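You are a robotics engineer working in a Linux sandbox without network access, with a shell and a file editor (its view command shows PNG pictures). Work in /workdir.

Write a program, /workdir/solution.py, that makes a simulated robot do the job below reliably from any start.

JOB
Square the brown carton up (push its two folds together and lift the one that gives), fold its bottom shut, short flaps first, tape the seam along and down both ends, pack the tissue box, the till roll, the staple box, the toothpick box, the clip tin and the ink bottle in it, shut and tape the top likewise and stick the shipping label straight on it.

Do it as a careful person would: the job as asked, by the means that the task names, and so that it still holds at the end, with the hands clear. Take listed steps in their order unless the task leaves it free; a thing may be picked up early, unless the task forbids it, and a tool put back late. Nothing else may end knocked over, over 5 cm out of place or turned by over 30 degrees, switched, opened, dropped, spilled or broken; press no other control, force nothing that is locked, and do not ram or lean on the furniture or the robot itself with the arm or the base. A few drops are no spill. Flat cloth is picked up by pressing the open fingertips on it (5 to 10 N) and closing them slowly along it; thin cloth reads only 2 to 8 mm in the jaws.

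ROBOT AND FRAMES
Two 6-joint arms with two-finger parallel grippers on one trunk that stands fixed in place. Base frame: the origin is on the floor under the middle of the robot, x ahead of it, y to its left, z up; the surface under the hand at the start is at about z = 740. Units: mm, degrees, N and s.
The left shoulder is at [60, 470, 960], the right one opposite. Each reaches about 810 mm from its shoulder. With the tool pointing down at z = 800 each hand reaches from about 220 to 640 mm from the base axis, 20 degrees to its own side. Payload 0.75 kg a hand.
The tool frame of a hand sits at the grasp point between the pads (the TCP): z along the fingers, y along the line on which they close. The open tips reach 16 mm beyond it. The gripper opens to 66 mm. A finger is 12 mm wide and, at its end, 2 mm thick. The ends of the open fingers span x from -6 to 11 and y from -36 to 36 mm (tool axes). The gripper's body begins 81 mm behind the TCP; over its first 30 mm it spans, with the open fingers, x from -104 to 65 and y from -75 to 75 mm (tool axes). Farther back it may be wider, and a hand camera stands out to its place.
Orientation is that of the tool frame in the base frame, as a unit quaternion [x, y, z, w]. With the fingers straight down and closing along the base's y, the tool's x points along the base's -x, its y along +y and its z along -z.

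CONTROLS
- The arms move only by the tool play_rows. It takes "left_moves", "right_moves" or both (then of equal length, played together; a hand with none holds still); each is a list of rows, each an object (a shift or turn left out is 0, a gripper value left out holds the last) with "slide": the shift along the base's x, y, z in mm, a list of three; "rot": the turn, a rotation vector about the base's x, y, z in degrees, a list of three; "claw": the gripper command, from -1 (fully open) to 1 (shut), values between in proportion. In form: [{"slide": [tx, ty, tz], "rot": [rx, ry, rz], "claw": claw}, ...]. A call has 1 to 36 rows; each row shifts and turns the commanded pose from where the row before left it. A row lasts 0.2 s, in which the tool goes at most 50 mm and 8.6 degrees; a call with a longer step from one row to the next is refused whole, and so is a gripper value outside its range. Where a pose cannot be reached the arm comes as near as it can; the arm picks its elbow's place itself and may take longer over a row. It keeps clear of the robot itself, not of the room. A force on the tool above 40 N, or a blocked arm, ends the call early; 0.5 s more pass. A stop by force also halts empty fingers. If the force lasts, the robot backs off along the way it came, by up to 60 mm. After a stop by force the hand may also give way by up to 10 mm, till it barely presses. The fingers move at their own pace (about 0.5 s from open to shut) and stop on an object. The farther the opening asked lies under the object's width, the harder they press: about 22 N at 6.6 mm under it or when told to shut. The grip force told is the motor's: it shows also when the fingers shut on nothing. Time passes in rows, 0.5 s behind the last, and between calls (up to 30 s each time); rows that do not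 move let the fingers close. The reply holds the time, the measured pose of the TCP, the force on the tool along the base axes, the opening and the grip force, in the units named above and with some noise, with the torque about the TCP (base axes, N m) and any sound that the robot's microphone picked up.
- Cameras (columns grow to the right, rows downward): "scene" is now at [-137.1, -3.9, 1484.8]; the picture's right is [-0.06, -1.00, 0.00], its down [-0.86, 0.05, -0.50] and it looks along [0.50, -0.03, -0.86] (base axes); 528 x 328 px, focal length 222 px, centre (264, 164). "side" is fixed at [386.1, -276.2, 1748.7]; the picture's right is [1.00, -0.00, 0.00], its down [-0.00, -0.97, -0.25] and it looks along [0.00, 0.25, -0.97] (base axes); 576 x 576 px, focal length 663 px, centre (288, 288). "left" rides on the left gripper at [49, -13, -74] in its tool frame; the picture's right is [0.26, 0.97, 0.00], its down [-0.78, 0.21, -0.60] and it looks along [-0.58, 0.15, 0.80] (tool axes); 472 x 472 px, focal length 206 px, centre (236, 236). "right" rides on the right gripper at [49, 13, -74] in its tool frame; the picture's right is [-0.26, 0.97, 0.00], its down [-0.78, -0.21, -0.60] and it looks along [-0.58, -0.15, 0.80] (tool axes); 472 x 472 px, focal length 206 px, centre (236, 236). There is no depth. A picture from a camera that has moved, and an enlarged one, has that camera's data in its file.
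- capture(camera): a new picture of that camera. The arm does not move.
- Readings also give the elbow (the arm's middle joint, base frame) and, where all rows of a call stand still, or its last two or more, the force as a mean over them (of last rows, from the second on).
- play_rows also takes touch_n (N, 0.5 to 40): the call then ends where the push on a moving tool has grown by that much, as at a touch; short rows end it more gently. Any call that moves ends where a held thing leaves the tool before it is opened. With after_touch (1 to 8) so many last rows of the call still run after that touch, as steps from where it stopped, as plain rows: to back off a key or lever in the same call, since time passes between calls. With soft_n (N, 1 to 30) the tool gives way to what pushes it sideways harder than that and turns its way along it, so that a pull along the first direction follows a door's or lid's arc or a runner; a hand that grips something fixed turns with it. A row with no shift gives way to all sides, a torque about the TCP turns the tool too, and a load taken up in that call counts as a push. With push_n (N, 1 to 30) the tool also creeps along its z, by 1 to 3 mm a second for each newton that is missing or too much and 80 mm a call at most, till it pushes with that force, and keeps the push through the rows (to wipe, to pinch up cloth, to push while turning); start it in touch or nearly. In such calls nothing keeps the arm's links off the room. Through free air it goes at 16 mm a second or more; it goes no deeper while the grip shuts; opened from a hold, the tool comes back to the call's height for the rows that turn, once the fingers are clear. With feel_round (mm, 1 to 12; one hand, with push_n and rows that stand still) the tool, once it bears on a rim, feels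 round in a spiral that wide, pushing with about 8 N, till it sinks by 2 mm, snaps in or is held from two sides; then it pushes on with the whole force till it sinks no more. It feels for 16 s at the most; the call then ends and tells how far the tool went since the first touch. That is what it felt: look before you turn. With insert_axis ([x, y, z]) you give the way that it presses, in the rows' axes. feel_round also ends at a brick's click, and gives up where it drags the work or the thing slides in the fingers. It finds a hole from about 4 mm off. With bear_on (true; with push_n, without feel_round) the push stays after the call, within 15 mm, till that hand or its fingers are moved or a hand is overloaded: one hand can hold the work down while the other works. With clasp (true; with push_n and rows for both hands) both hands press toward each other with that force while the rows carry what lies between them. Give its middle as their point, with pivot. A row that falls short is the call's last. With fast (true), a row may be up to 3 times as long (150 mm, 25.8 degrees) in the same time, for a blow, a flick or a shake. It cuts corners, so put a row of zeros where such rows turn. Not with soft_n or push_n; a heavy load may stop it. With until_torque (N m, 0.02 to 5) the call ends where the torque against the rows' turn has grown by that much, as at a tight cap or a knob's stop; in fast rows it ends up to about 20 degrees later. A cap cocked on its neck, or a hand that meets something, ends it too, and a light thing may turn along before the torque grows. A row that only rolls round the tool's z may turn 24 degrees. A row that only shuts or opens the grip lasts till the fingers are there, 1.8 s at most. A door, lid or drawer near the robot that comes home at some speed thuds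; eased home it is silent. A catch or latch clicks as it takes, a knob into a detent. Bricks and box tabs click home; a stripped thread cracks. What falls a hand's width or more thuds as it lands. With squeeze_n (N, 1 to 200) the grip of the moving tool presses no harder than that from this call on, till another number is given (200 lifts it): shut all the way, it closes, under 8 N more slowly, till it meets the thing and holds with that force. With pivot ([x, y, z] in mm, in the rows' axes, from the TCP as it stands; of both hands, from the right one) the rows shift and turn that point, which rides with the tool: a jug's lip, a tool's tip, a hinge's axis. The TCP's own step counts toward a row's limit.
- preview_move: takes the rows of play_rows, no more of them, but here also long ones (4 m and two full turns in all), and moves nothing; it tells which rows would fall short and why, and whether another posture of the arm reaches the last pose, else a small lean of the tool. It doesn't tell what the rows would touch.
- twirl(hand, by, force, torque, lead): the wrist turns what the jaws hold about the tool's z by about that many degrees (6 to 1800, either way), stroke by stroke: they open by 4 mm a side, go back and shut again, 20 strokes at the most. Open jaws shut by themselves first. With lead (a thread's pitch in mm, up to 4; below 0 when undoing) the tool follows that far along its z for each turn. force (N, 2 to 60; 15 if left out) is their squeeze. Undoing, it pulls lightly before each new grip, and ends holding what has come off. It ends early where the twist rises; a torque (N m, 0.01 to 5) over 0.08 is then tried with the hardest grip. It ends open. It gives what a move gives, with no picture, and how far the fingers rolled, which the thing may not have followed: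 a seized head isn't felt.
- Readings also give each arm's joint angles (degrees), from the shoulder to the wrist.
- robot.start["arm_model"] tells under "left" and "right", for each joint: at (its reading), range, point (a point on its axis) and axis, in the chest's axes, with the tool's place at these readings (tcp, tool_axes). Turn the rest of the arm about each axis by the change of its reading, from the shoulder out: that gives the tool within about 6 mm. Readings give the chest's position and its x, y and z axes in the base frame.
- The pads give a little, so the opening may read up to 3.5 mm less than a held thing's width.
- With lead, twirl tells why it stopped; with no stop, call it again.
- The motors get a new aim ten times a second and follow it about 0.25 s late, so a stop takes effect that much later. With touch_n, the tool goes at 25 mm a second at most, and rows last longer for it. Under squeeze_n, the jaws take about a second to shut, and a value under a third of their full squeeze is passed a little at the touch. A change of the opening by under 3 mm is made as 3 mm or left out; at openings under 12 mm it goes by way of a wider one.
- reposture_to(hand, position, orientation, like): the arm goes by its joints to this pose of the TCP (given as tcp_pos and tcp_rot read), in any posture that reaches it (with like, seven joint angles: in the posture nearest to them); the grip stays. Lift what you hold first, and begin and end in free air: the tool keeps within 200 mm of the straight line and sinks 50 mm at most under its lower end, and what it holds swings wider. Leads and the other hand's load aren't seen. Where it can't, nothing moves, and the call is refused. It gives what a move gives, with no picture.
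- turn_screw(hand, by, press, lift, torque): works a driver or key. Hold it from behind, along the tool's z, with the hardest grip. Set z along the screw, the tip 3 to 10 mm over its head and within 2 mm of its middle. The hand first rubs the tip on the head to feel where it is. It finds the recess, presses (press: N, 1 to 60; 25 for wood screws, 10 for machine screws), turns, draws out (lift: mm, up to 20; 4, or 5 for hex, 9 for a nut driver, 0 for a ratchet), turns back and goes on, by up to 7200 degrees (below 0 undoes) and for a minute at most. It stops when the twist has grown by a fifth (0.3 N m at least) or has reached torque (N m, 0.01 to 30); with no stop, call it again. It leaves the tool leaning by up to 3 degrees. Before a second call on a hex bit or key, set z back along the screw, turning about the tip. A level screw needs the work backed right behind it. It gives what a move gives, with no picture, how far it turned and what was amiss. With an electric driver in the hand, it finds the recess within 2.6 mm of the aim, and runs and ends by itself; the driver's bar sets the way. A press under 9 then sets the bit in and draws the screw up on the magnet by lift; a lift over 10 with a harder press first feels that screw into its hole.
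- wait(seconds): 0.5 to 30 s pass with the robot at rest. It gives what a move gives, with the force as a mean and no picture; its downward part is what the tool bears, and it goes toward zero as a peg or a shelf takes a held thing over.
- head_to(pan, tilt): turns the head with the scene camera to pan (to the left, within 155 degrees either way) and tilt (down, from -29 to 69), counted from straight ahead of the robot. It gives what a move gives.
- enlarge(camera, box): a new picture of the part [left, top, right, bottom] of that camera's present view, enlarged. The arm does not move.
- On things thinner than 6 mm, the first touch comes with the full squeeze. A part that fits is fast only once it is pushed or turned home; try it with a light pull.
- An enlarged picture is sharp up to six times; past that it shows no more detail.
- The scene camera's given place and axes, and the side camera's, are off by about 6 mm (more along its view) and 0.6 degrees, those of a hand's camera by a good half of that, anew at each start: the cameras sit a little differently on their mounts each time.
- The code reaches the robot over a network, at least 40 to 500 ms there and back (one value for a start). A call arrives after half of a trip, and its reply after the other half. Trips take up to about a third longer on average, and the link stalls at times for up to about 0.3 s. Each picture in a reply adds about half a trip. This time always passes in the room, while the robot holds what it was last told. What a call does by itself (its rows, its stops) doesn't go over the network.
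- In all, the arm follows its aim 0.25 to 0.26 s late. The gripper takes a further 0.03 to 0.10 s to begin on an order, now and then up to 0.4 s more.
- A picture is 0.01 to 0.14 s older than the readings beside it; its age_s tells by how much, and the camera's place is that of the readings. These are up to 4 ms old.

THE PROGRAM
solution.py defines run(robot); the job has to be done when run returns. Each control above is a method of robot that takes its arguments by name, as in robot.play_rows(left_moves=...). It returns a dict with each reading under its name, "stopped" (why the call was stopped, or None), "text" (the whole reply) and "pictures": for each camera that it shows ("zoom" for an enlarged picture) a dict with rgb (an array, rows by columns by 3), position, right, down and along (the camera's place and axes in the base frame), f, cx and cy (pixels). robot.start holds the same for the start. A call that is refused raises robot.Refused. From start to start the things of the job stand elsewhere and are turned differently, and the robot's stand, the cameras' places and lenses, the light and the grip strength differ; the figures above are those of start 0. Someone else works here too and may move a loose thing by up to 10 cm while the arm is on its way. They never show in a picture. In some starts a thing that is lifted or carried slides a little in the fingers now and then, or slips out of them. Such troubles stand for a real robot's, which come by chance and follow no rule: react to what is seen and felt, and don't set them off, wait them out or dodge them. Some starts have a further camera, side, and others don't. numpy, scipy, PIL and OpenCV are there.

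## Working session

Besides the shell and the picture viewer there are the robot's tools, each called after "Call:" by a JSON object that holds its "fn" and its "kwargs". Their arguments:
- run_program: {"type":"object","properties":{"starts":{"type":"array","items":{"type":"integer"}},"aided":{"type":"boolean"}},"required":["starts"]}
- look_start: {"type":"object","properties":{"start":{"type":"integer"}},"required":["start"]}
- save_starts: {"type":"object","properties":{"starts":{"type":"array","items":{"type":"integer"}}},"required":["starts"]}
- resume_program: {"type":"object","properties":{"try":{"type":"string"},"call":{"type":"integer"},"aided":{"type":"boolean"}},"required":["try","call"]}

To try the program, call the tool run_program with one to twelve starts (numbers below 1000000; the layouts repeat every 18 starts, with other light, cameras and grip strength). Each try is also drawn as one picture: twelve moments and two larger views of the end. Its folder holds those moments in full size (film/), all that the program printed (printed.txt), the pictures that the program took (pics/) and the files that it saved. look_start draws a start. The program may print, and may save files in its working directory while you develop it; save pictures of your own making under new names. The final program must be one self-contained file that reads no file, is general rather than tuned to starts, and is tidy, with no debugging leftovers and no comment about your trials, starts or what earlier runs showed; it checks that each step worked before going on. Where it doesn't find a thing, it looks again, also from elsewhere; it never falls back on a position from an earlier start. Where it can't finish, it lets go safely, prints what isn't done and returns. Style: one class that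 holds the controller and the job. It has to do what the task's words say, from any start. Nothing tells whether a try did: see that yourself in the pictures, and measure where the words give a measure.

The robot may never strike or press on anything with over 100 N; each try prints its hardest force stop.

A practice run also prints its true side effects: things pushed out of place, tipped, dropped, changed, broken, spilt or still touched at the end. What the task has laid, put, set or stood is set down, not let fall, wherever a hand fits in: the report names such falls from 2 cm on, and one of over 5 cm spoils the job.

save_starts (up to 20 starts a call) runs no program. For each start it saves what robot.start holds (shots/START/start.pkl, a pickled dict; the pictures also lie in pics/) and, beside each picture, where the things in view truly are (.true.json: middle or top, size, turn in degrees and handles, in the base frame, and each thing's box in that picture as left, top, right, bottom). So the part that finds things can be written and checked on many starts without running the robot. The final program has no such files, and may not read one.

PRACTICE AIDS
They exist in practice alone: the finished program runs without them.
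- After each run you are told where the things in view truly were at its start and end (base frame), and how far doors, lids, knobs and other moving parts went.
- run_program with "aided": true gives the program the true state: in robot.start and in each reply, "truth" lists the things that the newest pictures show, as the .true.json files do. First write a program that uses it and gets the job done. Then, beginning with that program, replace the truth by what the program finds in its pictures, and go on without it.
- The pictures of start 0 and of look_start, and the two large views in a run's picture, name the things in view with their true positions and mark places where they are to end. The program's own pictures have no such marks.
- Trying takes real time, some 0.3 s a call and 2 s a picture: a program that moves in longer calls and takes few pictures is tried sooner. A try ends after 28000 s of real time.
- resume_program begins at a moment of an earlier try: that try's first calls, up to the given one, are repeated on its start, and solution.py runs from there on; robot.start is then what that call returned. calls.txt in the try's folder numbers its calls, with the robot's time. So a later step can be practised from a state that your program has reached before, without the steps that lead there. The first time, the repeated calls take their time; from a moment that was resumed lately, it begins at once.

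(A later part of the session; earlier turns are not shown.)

```bash
cd /workdir && cat src/1_math.py src/2_sight.py
```

```text
import math
from collections import namedtuple
from itertools import cycle, product

import cv2
import numpy as np
from scipy.ndimage import gaussian_filter1d
from scipy.optimize import least_squares
from scipy.spatial.distance import cdist
from scipy.spatial.transform import Rotation

HANDS = ("left", "right")
TABLE = 740.0
TIP = 16.0


def vec(*v):
    return np.array(v, float)


X, Y, Z = np.eye(3)
TOE, HEEL = vec(-6, 0, TIP), vec(6, 0, TIP)


def norm(v):
    return float(np.linalg.norm(v))


def unit(v):
    return np.asarray(v, float) / np.linalg.norm(v)


def cos(a):
    return math.cos(math.radians(a))


def sin(a):
    return math.sin(math.radians(a))


def heading(v):
    return math.degrees(math.atan2(v[1], v[0]))


def wrap(a, period=360.0):
    return (a + period / 2) % period - period / 2


def turn(v):
    """Rotation matrix of a rotation vector in degrees."""
    return cv2.Rodrigues(np.radians(np.asarray(v, float)))[0]


def turn_of(R):
    return np.degrees(Rotation.from_matrix(R).as_rotvec())


def Rx(a):
    c, s = cos(a), sin(a)
    return np.array([[1, 0, 0], [0, c, -s], [0, s, c]])


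def Ry(a):
    c, s = cos(a), sin(a)
    return np.array([[c, 0, s], [0, 1, 0], [-s, 0, c]])


def Rz(a):
    c, s = cos(a), sin(a)
    return np.array([[c, -s, 0], [s, c, 0], [0, 0, 1]])


def axes(z, y):
    """The frame with this z axis whose y axis is nearest to y."""
    z = unit(z)
    y = unit(y - z * (y @ z))
    return np.column_stack([np.cross(y, z), y, z])


def leaning(toward, tilt, y):
    """Tool axes that point down and, by the tilt, along a level direction."""
    return axes(toward * sin(tilt) - Z * cos(tilt), y)


def tip_at(p, R, point=(0, 0, TIP)):
    """The tool pose that has a point of the tool at p."""
    return p - R @ point, R


def moved(pose, by):
    return pose[0] + by, pose[1]


def backed(pose, by):
    return moved(pose, -by * pose[1][:, 2])


# Arm kinematics. A posture is the six moving joints in degrees.

UPPER = math.hypot(60, 300)
UPPER_BEND = math.degrees(math.atan2(60, 300))
FORE = 300.0
PALM = 199.7
JOINT_RANGE = np.array([[-175, 175], [-104, 70], [2, 178], [-175, 175], [-105, 126], [-175, 175]], float)
PARK = vec(-15, -17, 108, 0, 89, 0)
JOINT_FRICTION = vec(0.22, 0.55, 0.42, 0.3, 0.14, 0.28)
JOINT_STIFFNESS = vec(70, 215, 190, 25, 70, 10) * 1000 * math.pi / 180


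def side(hand):
    return 1 if hand == "right" else -1


def shoulder(hand):
    return vec(60, -470 * side(hand), 960)


def chain(hand, q, foot=np.eye(3)):
    """Elbow, wrist, TCP and tool axes of a posture; foot is the tilt of the arm's mount."""
    g = side(hand)
    waist = foot @ Rz(g * q[0])
    elbow = shoulder(hand) + waist @ Ry(q[1]) @ vec(60, 0, 300)
    fore = waist @ Ry(q[1] + q[2] - 90)
    wrist = elbow + fore[:, 0] * FORE
    R = fore @ Rx(g * q[3]) @ Ry(q[4]) @ Rx(g * q[5]) @ Ry(90)
    return elbow, wrist, wrist + R[:, 2] * PALM, R


def inverse(hand, p, R, near=None, foot=np.eye(3)):
    """The posture for a tool pose (the one nearest to near), or None out of reach."""
    g = side(hand)
    d, R = (p - R[:, 2] * PALM - shoulder(hand)) @ foot, foot.T @ R
    span = norm(d)
    if not 20 < span < UPPER + FORE - 0.5:
        return None
    lift = math.degrees(math.acos((UPPER ** 2 + span ** 2 - FORE ** 2) / (2 * UPPER * span)))
    bend = 180 - math.degrees(math.acos((UPPER ** 2 + FORE ** 2 - span ** 2) / (2 * UPPER * FORE)))
    q1 = math.degrees(math.atan2(math.hypot(d[0], d[1]), d[2])) - lift - UPPER_BEND
    q2 = bend + UPPER_BEND
    M = (Rz(heading(d)) @ Ry(q1 + q2 - 90)).T @ R @ Ry(-90)
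    q = vec(g * heading(d), q1, q2, g * heading((-M[2, 0], M[1, 0])),
            math.degrees(math.acos(max(-1, min(1, M[0, 0])))), g * heading((M[0, 2], M[0, 1])))
    if near is None:
        return q
    both = [q, q * (1, 1, 1, 1, -1, 1) + (0, 0, 0, 180, 0, 180)]
    return min((near + wrap(c - near) for c in both), key=lambda c: np.abs(c - near).sum())


def margin(q):
    """Degrees that are left to the nearest joint limit."""
    return -99.0 if q is None else float(min((q - JOINT_RANGE[:, 0]).min(), (JOINT_RANGE[:, 1] - q).min()))


def sag(hand, q):
    """How far the soft joints give under the arm's own weight."""
    elbow, wrist, tcp, _ = chain(hand, q)
    out = Rz(side(hand) * q[0])[:, 0]
    e, w, t = ((p - shoulder(hand)) @ out for p in (elbow, wrist, tcp))
    return vec(0, (e + 1.2 * w + 0.8 * t) * 0.95e-3, (1.2 * (w - e) + 0.8 * (t - e)) * 0.92e-3, 0, 0, 0)


def wind_up(hand, q, force, point):
    """How far the joints' commands must lead for a point of the tool to exert a force."""
    g = side(hand)
    elbow, wrist, tcp, R = chain(hand, q)
    across = Rz(g * q[0])[:, 1]
    fore = unit(wrist - elbow)
    pivots = np.array([shoulder(hand), shoulder(hand), elbow, wrist, wrist, wrist])
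    spins = np.array([g * Z, across, across, g * fore, turn(g * q[3] * fore) @ across, g * R[:, 2]])
    return np.cross(spins, tcp + R @ point - pivots) @ force / JOINT_STIFFNESS


def slack(q):
    """Degrees that are left to a joint limit, a stretched or folded elbow or a straight wrist."""
    return -99.0 if q is None else min(margin(q), q[2] - 24, 168 - q[2], q[4] - 8)


def hand_balls(hand, opening):
    """Balls that fill the gripper, in the tool's axes; the first FINGER_BALLS fill the fingers' ends."""
    finger = ((3.5, 2, 12, 3), (6.5, 5, 0, 4.5), (9.5, 9, -14, 6.5), (12.5, 13.5, -30, 9), (16, 18, -50, 12),
              (14, 18, -68, 12))
    return np.array([(i * x, j * (opening / 2 + y), z, r) for x, y, z, r in finger for i in (-1, 1) for j in (-1, 1)]
                    + [(x, y, -87, 13) for x in (-7, 7) for y in range(-63, 64, 21)]
                    + [(-12, 0, -116, 24), (-52, 0, -116, 18), (-90, 0, -120, 29), (50, 13 * side(hand), -80, 14),
                       (35, 13 * side(hand), -95, 10), (0, 0, -150, 31), (0, 0, -180, 33), (0, 0, -205, 33)])


FINGER_BALLS = 16


def arm_balls(hand, q, foot, tool):
    """The balls of a tool, and of the arm that holds it, in the base frame."""
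    elbow, wrist, tcp, R = chain(hand, q, foot)
    part = np.linspace(0.15, 1, 7)[:, None]
    middles = np.vstack([tcp + tool[:, :3] @ R.T, wrist + (elbow - wrist) * part,
                         shoulder(hand) + (elbow - shoulder(hand)) * part[1::2]])
    return np.column_stack([middles, np.r_[tool[:, 3], [34] * 7, [45] * 3]])


Trouble = RuntimeError


# Shapes. A block is (axes, middle, half sizes); balls are rows of x, y, z, radius.

LONG, SHORT, FLAP, BOARD = 105.0, 80.0, 80.0, 3.5
HINGE = (50.5, 47.0, 50.5, 47.0)
FRONT, RIGHT, BACK, LEFT = range(4)


Box = namedtuple("Box", "middle R corner upper lower", defaults=(90.0, (0, 0, 0, 0), (0, 0, 0, 0)))


def panels(box):
    """The carton's blocks: wall, upper flap and lower flap of each side. Flaps count inward."""
    a, b = X * LONG, Rz(box.corner)[:, 0] * SHORT
    blocks = []
    for k, (at, along) in enumerate(((-b, a), (a, b), (b, -a), (-a, -b))):
        S, half = box.R @ Rz(heading(along)), norm(along)
        at = box.middle + box.R @ at - S[:, 1] * BOARD / 2
        blocks.append((S, at, vec(half, BOARD / 2, HINGE[k])))
        for end, fold in ((1, box.upper[k]), (-1, box.lower[k])):
            F = S @ Rx(-end * fold)
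            blocks.append((F, at + end * (S[:, 2] * HINGE[k] + F[:, 2] * FLAP / 2), vec(half - 3, BOARD / 2, FLAP / 2)))
    return blocks


def lying(x, y, yaw, corner=2.0):
    """The carton lying on its front wall, whose middle is at x, y."""
    R = Rz(yaw) @ Rx(90)
    return Box(vec(x, y, TABLE + BOARD) + R @ Rz(corner)[:, 0] * SHORT, R, corner)


def upright(x, y, yaw, corner=90.0):
    return Box(vec(x, y, TABLE + HINGE[FRONT] + FLAP), Rz(yaw), corner)


def flat_carton(*place):
    return panels(lying(*place))


def on_flap(box, k, along, out, fold=None):
    """A point in an upper flap at some fold, and the flap's axes: along the hinge, inward, outward."""
    F, middle, _ = panels(box if fold is None else box._replace(upper=(fold,) * 4))[3 * k + 1]
    return middle + F @ (along, 0, out - FLAP / 2), F


def pinching(box, k, along, out, slant, flip, fold=None):
    """The tool pose that has an upper flap between the fingertips; the tool slants along the hinge."""
    p, F = on_flap(box, k, along, out, fold)
    return tip_at(p, F @ leaning(X, slant, flip * Y))


def standing(x, y, yaw, size, foot=TABLE):
    return Rz(yaw), vec(x, y, foot + size[2] / 2), vec(*size) / 2


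def round_thing(x, y, radius, height, foot):
    return [standing(x, y, yaw, (1.92 * radius, 0.8 * radius, height), foot) for yaw in (0, 45, 90, 135)]


# The tape gun's axes: x toward its nose, y against the way it tapes, z away from the side on which it lies.
GRIP, ROLLER, REEL, NOSE = vec(-90, -17, 0), vec(141.5, -50, 0), vec(43, 7.5, 0), vec(153.5, -50, -29)
GUN_BALLS = np.array([(*(REEL + Rz(a)[:, 0] * 30), 29) for a in range(0, 360, 45)] + [(x, -17, 0, 14) for x in (-140, -40)]
                     + [(x, y, z, 12) for x, y in (ROLLER[:2], (118, -28), (105, -45)) for z in (-17, 0, 17)])

# Taping: the roller's place along and over the carton's top, the gun's lean, and its push ahead and down.
# The gun's way there, past the hand that holds the seam: place and lean, and how far it keeps behind the seam.
PASSING = ((140, 60, 14, 45), (30, 50, 14, 45), (-50, 42, 14, 45), (-136, 30, 14, 25), (-140, -10, 10, 10))
TAPING = ((-136, -58, 4, 0, 0), (-120.5, -58, 4, 2.5, 0), (-120.5, -7, 12, 2.5, 0), (-118, 2.5, 12, 2.5, 2), (-111, 9.5, 12, 2, 5),
          (-101.5, 12, 12, 1, 9), (-88, 12, 12, 0, 12),
          (70, 12, 20, 0, 11),
          (101.5, 12, 45, 0, 5), (111, 9.5, 55, -1, 3), (118, 2.5, 62, -2, 1), (120.5, -7, 65, -2.5, 0), (120.5, -75, 65, -2.5, 0),
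          (120.5, -75, 48, -3, 0), (120.5, -75, 32, -3, 0), (150, -60, 32, 0, 0))


def gun_blocks(p, R):
    parts = [standing(-93, -17, 0, (130, 22, 40), -20), *round_thing(*REEL[:2], 55, 54, -29),
             *round_thing(*ROLLER[:2], 12, 54, -29), standing(112, -32, 0, (36, 30, 54), -29)]
    return [(R @ S, p + R @ middle, half) for S, middle, half in parts]


def holding_gun(p, R, angle):
    """The tool pose that holds the gun at p, R by its handle, with the fingers at an angle to it."""
    return tip_at(p + R @ GRIP, R @ axes(vec(cos(angle), 0, -sin(angle)), Y), (0, 0, 10))


def border(a, b):
    """Points along the border of a rectangle with these half sides."""
    return np.array([(x, y) for x in np.linspace(-a, a, 2 + int(a / 8)) for y in np.linspace(-b, b, 2 + int(b / 8))
                     if abs(x) == a or abs(y) == b])


def carried(balls, p, R):
    return np.column_stack([p + balls[:, :3] @ R.T, balls[:, 3]])


# Squaring up: the corner's angle, how far the front wall is lifted, the hands' tilts, and their push.
SQUARING = ((2, 0, 26, 33, 0), (7, 0, 26, 33, 15), (16, 0, 26, 32, 13), (28, 0, 26, 30, 7), (42, 0, 26, 28, 4),
            (55, 0, 26, 26, 3), (60, 5, 27, 25, 2), (70, 12, 30, 25, 2), (80, 20, 35, 25, 2), (90, 26, 42, 25, 2),
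            (100, 30, 48, 25, 2), (110, 34, 52, 26, 2), (120, 42, 54, 30, 2), (130, 53, 56, 40, 2),
            (135, 57, 58, 45, 2))
EASING = ((130, 53, 56, 40, 1), (120, 42, 54, 30, 1), (110, 32, 52, 25, 0.7), (100, 20, 48, 25, 0.7),
          (92, 8, 44, 25, 0.5), (85, 3, 42, 25, 0))
# Standing it up: how far it is rolled, and the part of its way that it has gone.
STANDING = ((0, 0), (15, 0.1), (30, 0.25), (45, 0.45), (60, 0.7), (75, 0.9), (90, 1))


def at_folds(place, corner, lift, left_tilt, right_tilt, off=0.0):
    """The tool poses that have the fingertips at the two folds of the lying carton."""
    u, v, _ = Rz(place[2]).T
    foot = vec(*place[:2], TABLE + BOARD) + u * LONG - v * 20
    left = foot - u * (2 * LONG * cos(lift) + off) + Z * 2 * LONG * sin(lift)
    right = foot + u * (2 * SHORT * cos(corner - lift) + off) + Z * 2 * SHORT * sin(corner - lift)
    return {"left": tip_at(left, leaning(u, left_tilt, v), TOE), "right": tip_at(right, leaning(-u, right_tilt, -v), TOE)}


def gaps(balls, blocks):
    """The distance from each ball to the nearest block."""
    R, middle, half = map(np.array, zip(*blocks))
    local = (balls[:, :3] @ np.concatenate(R, 1)).reshape(len(balls), -1, 3) - np.einsum("bi,bij->bj", middle, R)
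    out = np.abs(local) - half
    return (np.linalg.norm(np.maximum(out, 0), axis=2) + np.minimum(out.max(2), 0)).min(1) - balls[:, 3]


def apart(a, b):
    return (cdist(a[:, :3], b[:, :3]) - a[:, 3:] - b[:, 3]).min()


def first_hit(blocks, origin, directions):
    """The multiple of each direction at which its ray meets a block."""
    nearest = np.full(len(directions), np.inf)
    for R, middle, half in blocks:
        o, d = (origin - middle) @ R, directions @ R + 1e-12
        a, b = (-half - o) / d, (half - o) / d
        enter, leave = np.minimum(a, b).max(1), np.maximum(a, b).min(1)
        nearest = np.where((enter < leave) & (enter > 0), np.minimum(nearest, enter), nearest)
    return nearest


def edge_marks(blocks, step):
    """Points on the blocks' edges: the block's number, the point and the edge's direction in its axes."""
    which, points, directions = [], [], []
    for k, (_, _, half) in enumerate(blocks):
        for axis in np.flatnonzero(half > 5):
            run = np.linspace(3 - half[axis], half[axis] - 3, max(2, int(2 * half[axis] / step)))
            for signs in ((1, 1), (1, -1), (-1, 1), (-1, -1)):
                points.append(np.insert(signs, axis, 0) * half + np.outer(run, np.eye(3)[axis]))
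                directions += [np.eye(3)[axis]] * len(run)
                which += [k] * len(run)
    return np.array(which), np.vstack(points), np.array(directions)


def placed(blocks, which, points):
    R, middle, _ = map(np.array, zip(*blocks))
    return middle[which] + np.einsum("nij,nj->ni", R[which], points)


# Pictures. A view is a picture with its camera's place p and axes R (right, down, along).

View = namedtuple("View", "rgb p R f centre")


def view_of(picture):
    R = Rotation.from_matrix(np.column_stack([picture[k] for k in ("right", "down", "along")])).as_matrix()
    rgb = cv2.GaussianBlur(np.asarray(picture["rgb"], np.float32), (0, 0), 0.6)
    return View(rgb, vec(*picture["position"]), R, picture["f"], vec(picture["cx"], picture["cy"]) - 0.5)


def nudged(view, by):
    return view._replace(p=view.p + by[:3], R=turn(by[3:]) @ view.R)


def project(view, points):
    d = (points - view.p) @ view.R
    return view.centre + view.f * d[..., :2] / np.maximum(d[..., 2:], 1)


def rays(view, pixels):
    return np.concatenate([(pixels - view.centre) / view.f, np.ones_like(pixels[..., :1])], -1) @ view.R.T


def on_level(view, pixels, z):
    d = rays(view, pixels)
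    return view.p + d * (z - view.p[2]) / d[..., 2:]


def shown(view, pixels, border=3):
    return ((pixels > border) & (pixels < 2 * view.centre - border)).all(-1)


def sample(image, pixels):
    """The image's values at an array of pixels; 0 outside."""
    grid = np.clip(pixels, -9, 9999).astype(np.float32).reshape(-1, pixels.shape[-2], 2)
    return cv2.remap(image, grid, None, cv2.INTER_LINEAR).reshape(pixels.shape[:-1] + image.shape[2:])


def level_grid(middle, reach, z, step):
    """The points of a level square, with x along the rows and y along the columns."""
    run = np.arange(-reach, reach + step / 2, step)
    return np.stack(np.broadcast_arrays(middle[0] + run[:, None], middle[1] + run, z), -1)


def warmth(rgb):
    """About 0.18 on card and wood, about 0 on grey."""
    return (rgb[..., 0] - rgb[..., 2]) / (rgb.sum(-1) + 25)


def outline(view, blocks, step=8.0):
    """Points on the blocks' outline in a view, with the outward normals in the picture."""
    which, points, directions = edge_marks(blocks, step)
    at = project(view, placed(blocks, which, points))
    along = project(view, placed(blocks, which, points + directions)) - at
    normal = along[:, ::-1] * (-1, 1) / np.linalg.norm(along, axis=1, keepdims=True)
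    a, b, far_a, far_b = (np.isfinite(first_hit(blocks, view.p, rays(view, at + k * normal)))
                          for k in (0.15, -0.15, 8, -8))
    keep = (a != b) & (far_a != far_b) & shown(view, at)
    return which[keep], points[keep], np.where(a[:, None], -normal, normal)[keep]


def card_edges(view, at, normal, reach):
    """Where card gives way to grey along each normal, and whether it does."""
    run = np.arange(-reach - 3, reach + 3.1, 0.5)
    strip = sample(view.rgb, at[:, None] + run[:, None] * normal[:, None])
    warm = warmth(strip)
    fall = -gaussian_filter1d(warm, 1.5, axis=1, order=1)
    i, j = np.arange(len(at)), fall[:, 6:-6].argmax(1) + 6
    found = (warm[i, j - 6] - warm[i, j + 6] > 0.08) & (strip[i, j + 6].mean(1) > 0.3 * strip[i, j - 6].mean(1))
    a, b, c = fall[i, j - 1], fall[i, j], fall[i, j + 1]
    return at + normal * (run[j] + 0.5 * np.clip((a - c) / (2 * (a - 2 * b + c) - 1e-9), -1, 1))[:, None], found


def register(view, place):
    """The view moved till it sees the flat carton at a place, and that pose's covariance; or None."""
    blocks = flat_carton(*place)
    which, points, normal = outline(view._replace(centre=view.centre * 2), blocks, 16)
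    if len(which) < 30:
        return None
    at = project(view, placed(blocks, which, points))
    probes = rays(view, np.array([at - 7 * normal, at + 7 * normal]))
    turns = np.stack(np.meshgrid(*[np.arange(-12, 13, 2.0)] * 3), -1).reshape(-1, 3)
    turned = np.einsum("snj,tji->tsni", probes, Rotation.from_rotvec(np.radians(turns)).as_matrix())
    card = np.clip((warmth(view.rgb) - 0.09) / 0.05, -1, 1) * (view.rgb.mean(2) > 40)
    votes = sample(card, project(view, view.p + turned)).mean(2)
    by = np.r_[0, 0, 0, turns[np.argmax(votes[:, 0] - votes[:, 1])]]
    for reach in (10, 7, 5, 3, 3):
        which, points, normal = outline(nudged(view, by), blocks)
        if len(which) < 50:
            return None
        points = placed(blocks, which, points)
        edge, found = card_edges(view, project(nudged(view, by), points), normal, reach)

        def misses(x):
            return np.r_[((project(nudged(view, x), points) - edge) * normal).sum(1)[found], x[:3] / 25, x[3:] / 8]

        fit = least_squares(misses, by, loss="cauchy", f_scale=max(0.5, reach / 8))
        by = fit.x
    miss = np.abs(fit.fun[:-6])
    if (miss < 0.7).sum() < 60 or np.median(miss) > 0.3:
        return None
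    return nudged(view, by), np.linalg.inv(fit.jac.T @ fit.jac)


def best_match(image, patterns):
    """The pattern that best matches an image somewhere: score, key, and the place of its middle."""
    found = []
    for key, pattern in patterns.items():
        _, score, _, (col, row) = cv2.minMaxLoc(cv2.matchTemplate(image, pattern.astype(np.float32), cv2.TM_CCORR))
        found.append((score, key, (row + len(pattern) // 2, col + len(pattern) // 2)))
    return max(found)


def find_flat_carton(view):
    """The rough place of the flat carton in a view of the table, or None."""
    grid, around = level_grid((480, -150), 560, TABLE + 8, 4), level_grid((0, 0), 256, 0, 4)
    card = np.clip((warmth(sample(view.rgb, project(view, grid))) - 0.09) / 0.05, -1, 1)
    patterns = {}
    for yaw in range(-150, -29, 3):
        out = (np.abs(around @ Rz(yaw))[..., :2] - (185, 130)).max(2)
        inner, outer = out < 0, (out > 0) & (out < 20)
        patterns[yaw] = inner / inner.sum() - outer / outer.sum()
    score, yaw, cell = best_match(card, patterns)
    return np.r_[(grid[cell] - Rz(yaw)[:, 0] * SHORT)[:2], yaw] if score > 1.1 else None
```

```bash
cd /workdir && cat src/3_motion.py src/4_look.py
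```

```text
class Packer:
    """The controller and the job."""

    def __init__(self, robot):
        self.robot = robot
        self.last = robot.start
        self.zero = {h: np.zeros(6) for h in HANDS}
        self.foot = {h: np.eye(3) for h in HANDS}
        self.held = {h: np.zeros((0, 4)) for h in HANDS}
        self.things = {"table": [standing(700, 0, 0, (1100, 3000, 100), TABLE - 100)],
                       "trunk": [standing(-110, 0, 0, (600, 1240, 93)), standing(-150, 0, 0, (160, 200, 900))]}
        self.point = {h: vec(0, 0, TIP) for h in HANDS}
        self.load = {h: (np.zeros(3), np.zeros(3)) for h in HANDS}
        self.aim, self.goal, self.posture, self.lag, self.trim, self.push = {}, {}, {}, {}, {}, {}
        self.mount = {"scene": np.zeros(6)}
        for h in HANDS:
            self.resync(h)
            (p, R), camera = self.pose(h), view_of(robot.start["pictures"][h])
            self.mount[h] = np.r_[(camera.p - p) @ R, turn_of(R.T @ camera.R)]

    # ---- motion ----

    def call(self, name, **args):
        reply = getattr(self.robot, name)(**args)
        if "left_tcp_pos" in reply:
            self.last = reply
        return reply

    def forward(self, h, q):
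        return chain(h, q, self.foot[h])[2:]

    def inverse(self, h, p, R, near=None):
        return inverse(h, p, R, near, self.foot[h])

    def joints(self, h):
        """The true posture: the readings put right by the calibration."""
        coarse = np.delete(vec(*self.last[h + "_joint angles"]), 2)
        R = Rotation.from_quat(self.last[h + "_tcp_rot"]).as_matrix()
        fine = inverse(h, vec(*self.last[h + "_tcp_pos"]), R, coarse)
        return (coarse if fine is None or np.abs(fine - coarse).max() > 2 else fine) + self.zero[h]

    def pose(self, h):
        return self.forward(h, self.joints(h))

    def tip(self, h):
        p, R = self.pose(h)
        return p + R @ self.point[h]

    def force(self, h):
        return np.array(self.last[h + "_wrist_force"], float)

    def opening(self, h):
        return float(self.last[h + "_opening"])

    def resync(self, h):
        """Take the arm's command to be where it stands."""
        q = self.joints(h)
        self.posture[h], self.goal[h] = q, self.forward(h, q)
        self.lag[h], self.trim[h], self.push[h] = np.zeros(6), np.zeros(6), np.zeros(3)
        self.aim[h] = chain(h, q - self.zero[h] - sag(h, q))[2:]

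    def row_to(self, h, q):
        """The step of the command that brings the arm to a true posture."""
        self.lag[h] = np.clip(self.lag[h] + 1.5 * (q - self.posture[h]), -JOINT_FRICTION, JOINT_FRICTION)
        self.posture[h] = q
        lead = self.lag[h] + self.trim[h] + wind_up(h, q, self.push[h], self.point[h]) + wind_up(h, q, *self.load[h])
        p, R = chain(h, q - self.zero[h] - sag(h, q) + lead)[2:]
        slide, rot = p - self.aim[h][0], turn_of(R @ self.aim[h][1].T)
        k = min(1.0, 49.5 / max(norm(slide), 1e-9), 8.5 / max(norm(rot), 1e-9))
        self.aim[h] = (self.aim[h][0] + k * slide, turn(k * rot) @ self.aim[h][1])
        return {"slide": (k * slide).tolist(), "rot": (k * rot).tolist()}

    def play(self, postures, jaws=None, hold=0, **options):
        """Runs through lists of postures, one a row; tells why it was stopped, if it was."""
        count = len(next(iter(postures.values())))
        postures = {h: list(qs) + [qs[-1]] * hold for h, qs in postures.items()}
        for first in range(0, count + hold, 36):
            rows = {h: [self.row_to(h, q) for q in qs[first:first + 36]] for h, qs in postures.items()}
            for h, opening in (jaws or {}).items():
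                rows[h][0]["claw"] = 1 - 2 * min(opening, 66) / 66
            reply = self.call("play_rows", **{h + "_moves": r for h, r in rows.items()}, **options)
            if reply["stopped"]:
                for h in postures:
                    self.resync(h)
                return reply["stopped"]
        for h in postures:
            self.goal[h] = self.forward(h, self.posture[h])
        return None

    def trace(self, paths, step=25.0, swing=6.0):
        """Postures along straight lines through lists of tool poses."""
        at = {h: self.goal[h] for h in paths}
        out = {h: [self.posture[h]] for h in paths}
        for poses in zip(*paths.values()):
            legs = {h: (p - at[h][0], turn_of(R @ at[h][1].T)) for h, (p, R) in zip(paths, poses)}
            n = math.ceil(max(1e-3, *(max(norm(d) / step, norm(r) / swing) for d, r in legs.values())))
            for h, (d, r) in legs.items():
                for k in range(1, n + 1):
                    q = self.inverse(h, at[h][0] + d * k / n, turn(r * k / n) @ at[h][1], out[h][-1])
                    if margin(q) < -1:
                        raise Trouble(f"the {h} arm does not reach {np.round(at[h][0] + d * k / n)}")
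                    out[h].append(q)
            at = dict(zip(paths, poses))
        return {h: qs[1:] for h, qs in out.items()}

    def follow(self, paths, step=25.0, swing=6.0, **options):
        return self.play(self.trace(paths, step, swing), **options)

    def move(self, h, p=None, R=None, opening=None, **options):
        pose = (self.goal[h][0] if p is None else p, self.goal[h][1] if R is None else R)
        return self.follow({h: [pose]}, jaws=None if opening is None else {h: opening}, **options)

    def shift(self, h, d, **options):
        return self.move(h, self.goal[h][0] + d, **options)

    def stay(self, *hands, hold=1):
        return self.play({h: [self.posture[h]] for h in hands}, hold=hold)

    def ease(self, *hands):
        """From their next move on, these hands (or both) push no more."""
        for h in hands or HANDS:
            self.push[h] = np.zeros(3)

    def grip(self, h, opening, **options):
        """Sets the jaws to an opening in mm."""
        self.play({h: [self.posture[h]]}, jaws={h: opening}, hold=2, **options)
        return self.opening(h)

    def settle(self, *hands, within=1.5, tries=3):
        """In free air, corrects the command till the tool stands at its goal."""
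        for _ in range(tries):
            off = [h for h in hands if norm(self.pose(h)[0] - self.goal[h][0]) > within]
            if not off:
                break
            for h in off:
                miss = self.posture[h] - self.joints(h)
                lag = np.where(np.abs(miss) > 0.12, 0.8 * np.sign(miss) * JOINT_FRICTION, self.lag[h])
                self.trim[h] = np.clip(self.trim[h] + 0.8 * miss, -6, 6)
                self.lag[h] = lag
            self.play({h: [self.posture[h]] for h in off})

    def touch_down(self, *hands, most=16):
        """Lowers hands in small steps till they bear on something."""
        for _ in range(most // 2):
            was = {h: self.tip(h)[2] for h in hands}
            self.follow({h: [moved(self.goal[h], -2 * Z)] for h in hands})
            for h in was:
                if was[h] - self.tip(h)[2] < 0.5 and self.pose(h)[0][2] - self.goal[h][0][2] > 2:
                    self.goal[h] = moved(self.goal[h], Z * (self.pose(h)[0] - self.goal[h][0]))
                    self.posture[h] = self.inverse(h, *self.goal[h], self.posture[h])
                    hands = [other for other in hands if other != h]
            if not hands:
                return True
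        return False

    def swing_to(self, targets, **options):
        """Takes arms through free air to postures, by their joints."""
        n = 1
        for h, q in targets.items():
            way = [self.forward(h, self.posture[h] + (q - self.posture[h]) * k / 8) for k in range(9)]
            for (p0, R0), (p1, R1) in zip(way, way[1:]):
                n = max(n, math.ceil(8 * max(norm(p1 - p0) / 40, norm(turn_of(R1 @ R0.T)) / 7.5)))
        return self.play({h: [self.posture[h] + (q - self.posture[h]) * k / n for k in range(1, n + 1)]
                          for h, q in targets.items()}, **options)

    # ---- planning ----

    def balls(self, h, q=None, opening=None):
        tool = np.vstack([hand_balls(h, self.opening(h) if opening is None else opening), self.held[h]])
        return arm_balls(h, self.posture[h] if q is None else q, self.foot[h], tool)

    def room(self, h, postures, opening=None, touching=(), others=None):
        """The least clearance of an arm in each posture. Fingers and what they hold may be touching some things."""
        tool = np.vstack([hand_balls(h, self.opening(h) if opening is None else opening), self.held[h]])
        balls = np.array([arm_balls(h, q, self.foot[h], tool) for q in postures])
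        flat = balls.reshape(-1, 4)
        gap = gaps(flat, [b for name, bs in self.things.items() if name not in touching for b in bs])
        arms = [self.balls(HANDS[h == "left"], q) for q in others or [None]]
        gap = np.minimum(gap.reshape(len(postures), -1).min(1), [apart(a, b) - 12 for a, b in zip(balls, cycle(arms))])
        touched = [b for name in touching for b in self.things.get(name, [])]
        if touched:
            body = np.delete(balls, np.r_[:FINGER_BALLS, len(tool) - len(self.held[h]):len(tool)], 1)
            gap = np.minimum(gap, gaps(body.reshape(-1, 4), touched).reshape(len(postures), -1).min(1))
        return gap

    def choose(self, h, what, ways, near=None, want=20.0, least=0.0, **where):
        """Of ways, each (cost, poses, key), the key of the cheapest that is well in reach and clear."""
        rated = []
        for cost, poses, key in ways:
            qs = [near]
            for pose in poses:
                qs.append(self.inverse(h, *pose, qs[-1]))
                if slack(qs[-1]) < 2:
                    break
            else:
                tight = max(0, 20 - min(map(slack, qs[1:])))
                rated.append((cost + tight ** 2 / 12 + np.abs(qs[1] - self.posture[h]).max() / 60, qs[1:], key))
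        best = (np.inf, None)
        for cost, qs, key in sorted(rated, key=lambda way: way[0]):
            if cost > best[0]:
                break
            room = self.room(h, qs, **where).min()
            cost += 60 * (max(0, want - room) / (want - least)) ** 2
            if room > least and cost < best[0]:
                best = (cost, key)
        if best[1] is None:
            raise Trouble(f"the {h} hand finds no way to {what}")
        return best[1]

    def route(self, h, q):
        """Postures by which an arm gets to q clear of everything."""
        def lifted(q):
            p, R = self.forward(h, q)
            home = unit((shoulder(h) - p) * (1, 1, 0))
            shifts = [-R[:, 2] * 60] + [Z * a + home * b for a, b in ((60, 20), (130, 60), (70, 130), (220, 140))]
            return [[]] + [[c] for c in (self.inverse(h, p + d, R, q) for d in shifts) if slack(c) > 0]

        start = self.posture[h]
        ends = self.room(h, [start, q])
        routes = [[start] + a + via + b + [q] for via in ([], [PARK]) for a in lifted(start) for b in lifted(q)]
        best = (np.inf, None)
        for way in sorted(routes, key=lambda w: sum(norm((a - b)[:5] * (3, 3, 2, 1, 1)) for a, b in zip(w, w[1:]))):
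            qs = np.vstack([np.linspace(a, b, 2 + int(np.abs((a - b) * (9, 9, 8, 3, 3, 2)).max() / 20))
                            for a, b in zip(way, way[1:])])
            gone = np.r_[0, np.cumsum(np.linalg.norm(np.diff([self.forward(h, c)[0] for c in qs], axis=0), axis=1))]
            need = np.minimum(25, np.minimum(ends[0] + gone / 6, ends[1] + (gone[-1] - gone) / 6) - 3)
            lack = (need - self.room(h, qs)).max()
            if lack <= 0:
                return way[1:]
            best = min(best, (lack, way), key=lambda c: c[0])
        if best[0] > 15:
            raise Trouble(f"the {h} arm finds no clear way")
        return best[1][1:]

    def go(self, h, pose, opening=None):
        """Takes an arm through free air to a tool pose or a posture."""
        q = self.inverse(h, *pose) if len(pose) == 2 else pose
        if margin(q) < 0:
            raise Trouble(f"the {h} arm does not reach {np.round(pose[0])}")
        for via in self.route(h, q):
            if self.swing_to({h: via}, jaws=None if opening is None or via is not q else {h: opening}):
                raise Trouble(f"the {h} arm was stopped on its way")

    def park(self, *hands):
        for h in hands:
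            if np.abs(self.posture[h] - PARK).max() > 1:
                self.go(h, PARK)

    # ---- looking ----

    def mounted(self, camera, view, q=None):
        """A view with its camera's place put right by the calibration."""
        if camera == "scene":
            return nudged(view, self.mount[camera])
        p, R = self.forward(camera, self.joints(camera) if q is None else q)
        return view._replace(p=p + R @ self.mount[camera][:3], R=R @ turn(self.mount[camera][3:]))

    def see(self, camera):
        return self.mounted(camera, view_of(self.call("capture", camera=camera)["pictures"][camera]))

    def zoom(self, middle, reach):
        """An enlarged view from the head that shows so many mm above and below a point."""
        wide = nudged(self.wide, self.mount["scene"])
        size = 2 * wide.centre + 1
        half = size * min(0.5, wide.f * reach / ((middle - wide.p) @ wide.R[:, 2]) / size[1])
        at = np.clip(project(wide, middle), half, size - half)
        reply = self.call("enlarge", camera="scene", box=[int(round(c)) for c in (*(at - half), *(at + half))])
        return self.mounted("scene", view_of(reply["pictures"]["zoom"]))

    def eye_pose(self, h, eye, target, roll):
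        """The tool pose in which the hand's camera sees a target from a place, clear of the fingers."""
        R = axes(target - eye, Rz(roll)[:, 0]) @ Rx(-12) @ turn(self.mount[h][3:]).T
        return eye - R @ self.mount[h][:3], R

    def spot_carton(self):
        """Finds the flat carton from the head: its place and an enlarged view of it."""
        for pan, tilt in ((-10, 50), (-25, 45), (5, 45)):
            self.call("head_to", pan=pan, tilt=tilt)
            self.wide = view_of(self.call("capture", camera="scene")["pictures"]["scene"])
            place = find_flat_carton(self.mounted("scene", self.wide))
            if place is not None:
                return place, self.zoom(vec(*place[:2], TABLE) + Rz(place[2])[:, 0] * SHORT, 190)
        raise Trouble("the flat carton is not to be seen")

    def calibrate(self):
        """Finds the errors of the joints' readings and the cameras' mounts from views of the flat carton."""
        place, view = self.spot_carton()
        middle = vec(*place[:2], TABLE) + Rz(place[2])[:, 0] * SHORT
        self.things["sheet"] = [standing(middle[0] + 330, middle[1], 0, (200, 600, 400))]
        self.things["unseen"] = [standing(600, 0, 0, (900, 2000, 110))]
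        sightings = [("scene", None, view, register(view, place))]
        dice = np.random.default_rng(1)
        for h in HANDS:
            postures = []
            for _ in range(3000):
                eye = middle + dice.uniform((-200, -50, 230), (30, 300, 380)) * (1, -side(h), 1)
                q = self.inverse(h, *self.eye_pose(h, eye, middle, dice.uniform(-180, 180)))
                if slack(q) > 12 and abs(q[3]) < 85 and abs(q[5]) < 130 and q[2] < 140 and self.room(h, [q])[0] > 30:
                    postures.append(q)
            if len(postures) < 10:
                raise Trouble(f"the {h} hand cannot look at the carton")
            spread, picked = np.array(postures) * (2, 1.5, 1, 1, 1.5, 0.5), [0]
            while len(picked) < 10:
                picked.append(cdist(spread, spread[picked]).min(1).argmax())
            for q in sorted((postures[k] for k in picked), key=lambda q: q[5]):
                self.go(h, q)
                view = self.see(h)
                sightings.append((h, self.joints(h) - self.zero[h], view, register(view, place)))
            self.park(h)
        del self.things["unseen"]
        self.adjust(place, [s for s in sightings if s[3]])

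    def adjust(self, place, sightings):
        """Fits the calibration and the carton's place to the poses from which the cameras saw it."""
        if any(sum(s[0] == c for s in sightings) < n for c, n in (("scene", 1), ("left", 5), ("right", 5))):
            raise Trouble("the cameras do not show the flat carton well enough")
        given, pivot = dict(self.mount), vec(*place[:2], TABLE)
        play = {c: np.diag(vec(0.7, 0.7, 0.7, 0.2, 0.2, 0.2) ** 2) * (c != "scene") for c in given}
        weights = [np.linalg.cholesky(np.linalg.inv(spread + play[c])).T for c, _, _, (_, spread) in sightings]
        usual = np.r_[[50] * 3, [5] * 3, [0.5] * 3, ([1.2, 1, 1, 2.5, 2, 2.5] + [3] * 3 + [0.3] * 5) * 2]

        def misses(x):
            self.mount["scene"] = x[3:9]
            for h, own in zip(HANDS, x[9:].reshape(2, -1)):
                self.zero[h], self.mount[h] = own[:6], given[h] + own[6:12]
                self.foot[h] = turn([own[12] + 0.45 * side(h), own[13] + 0.2, 0])
            out = [x / usual]
            for weight, (camera, q, view, (seen, _)) in zip(weights, sightings):
                view = self.mounted(camera, view, None if q is None else q + self.zero[camera])
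                p, R = pivot + vec(*x[:2], 0) + Rz(x[2]) @ (seen.p - pivot), Rz(x[2]) @ seen.R
                out.append(weight @ np.r_[view.p - p, turn_of(view.R @ R.T)])
            return np.concatenate(out)

        x = least_squares(misses, np.zeros(37), loss="soft_l1", f_scale=2).x
        misses(x)
        self.flat = place + x[:3]
        for h in HANDS:
            aim = self.aim[h]
            self.resync(h)
            self.aim[h] = aim
```

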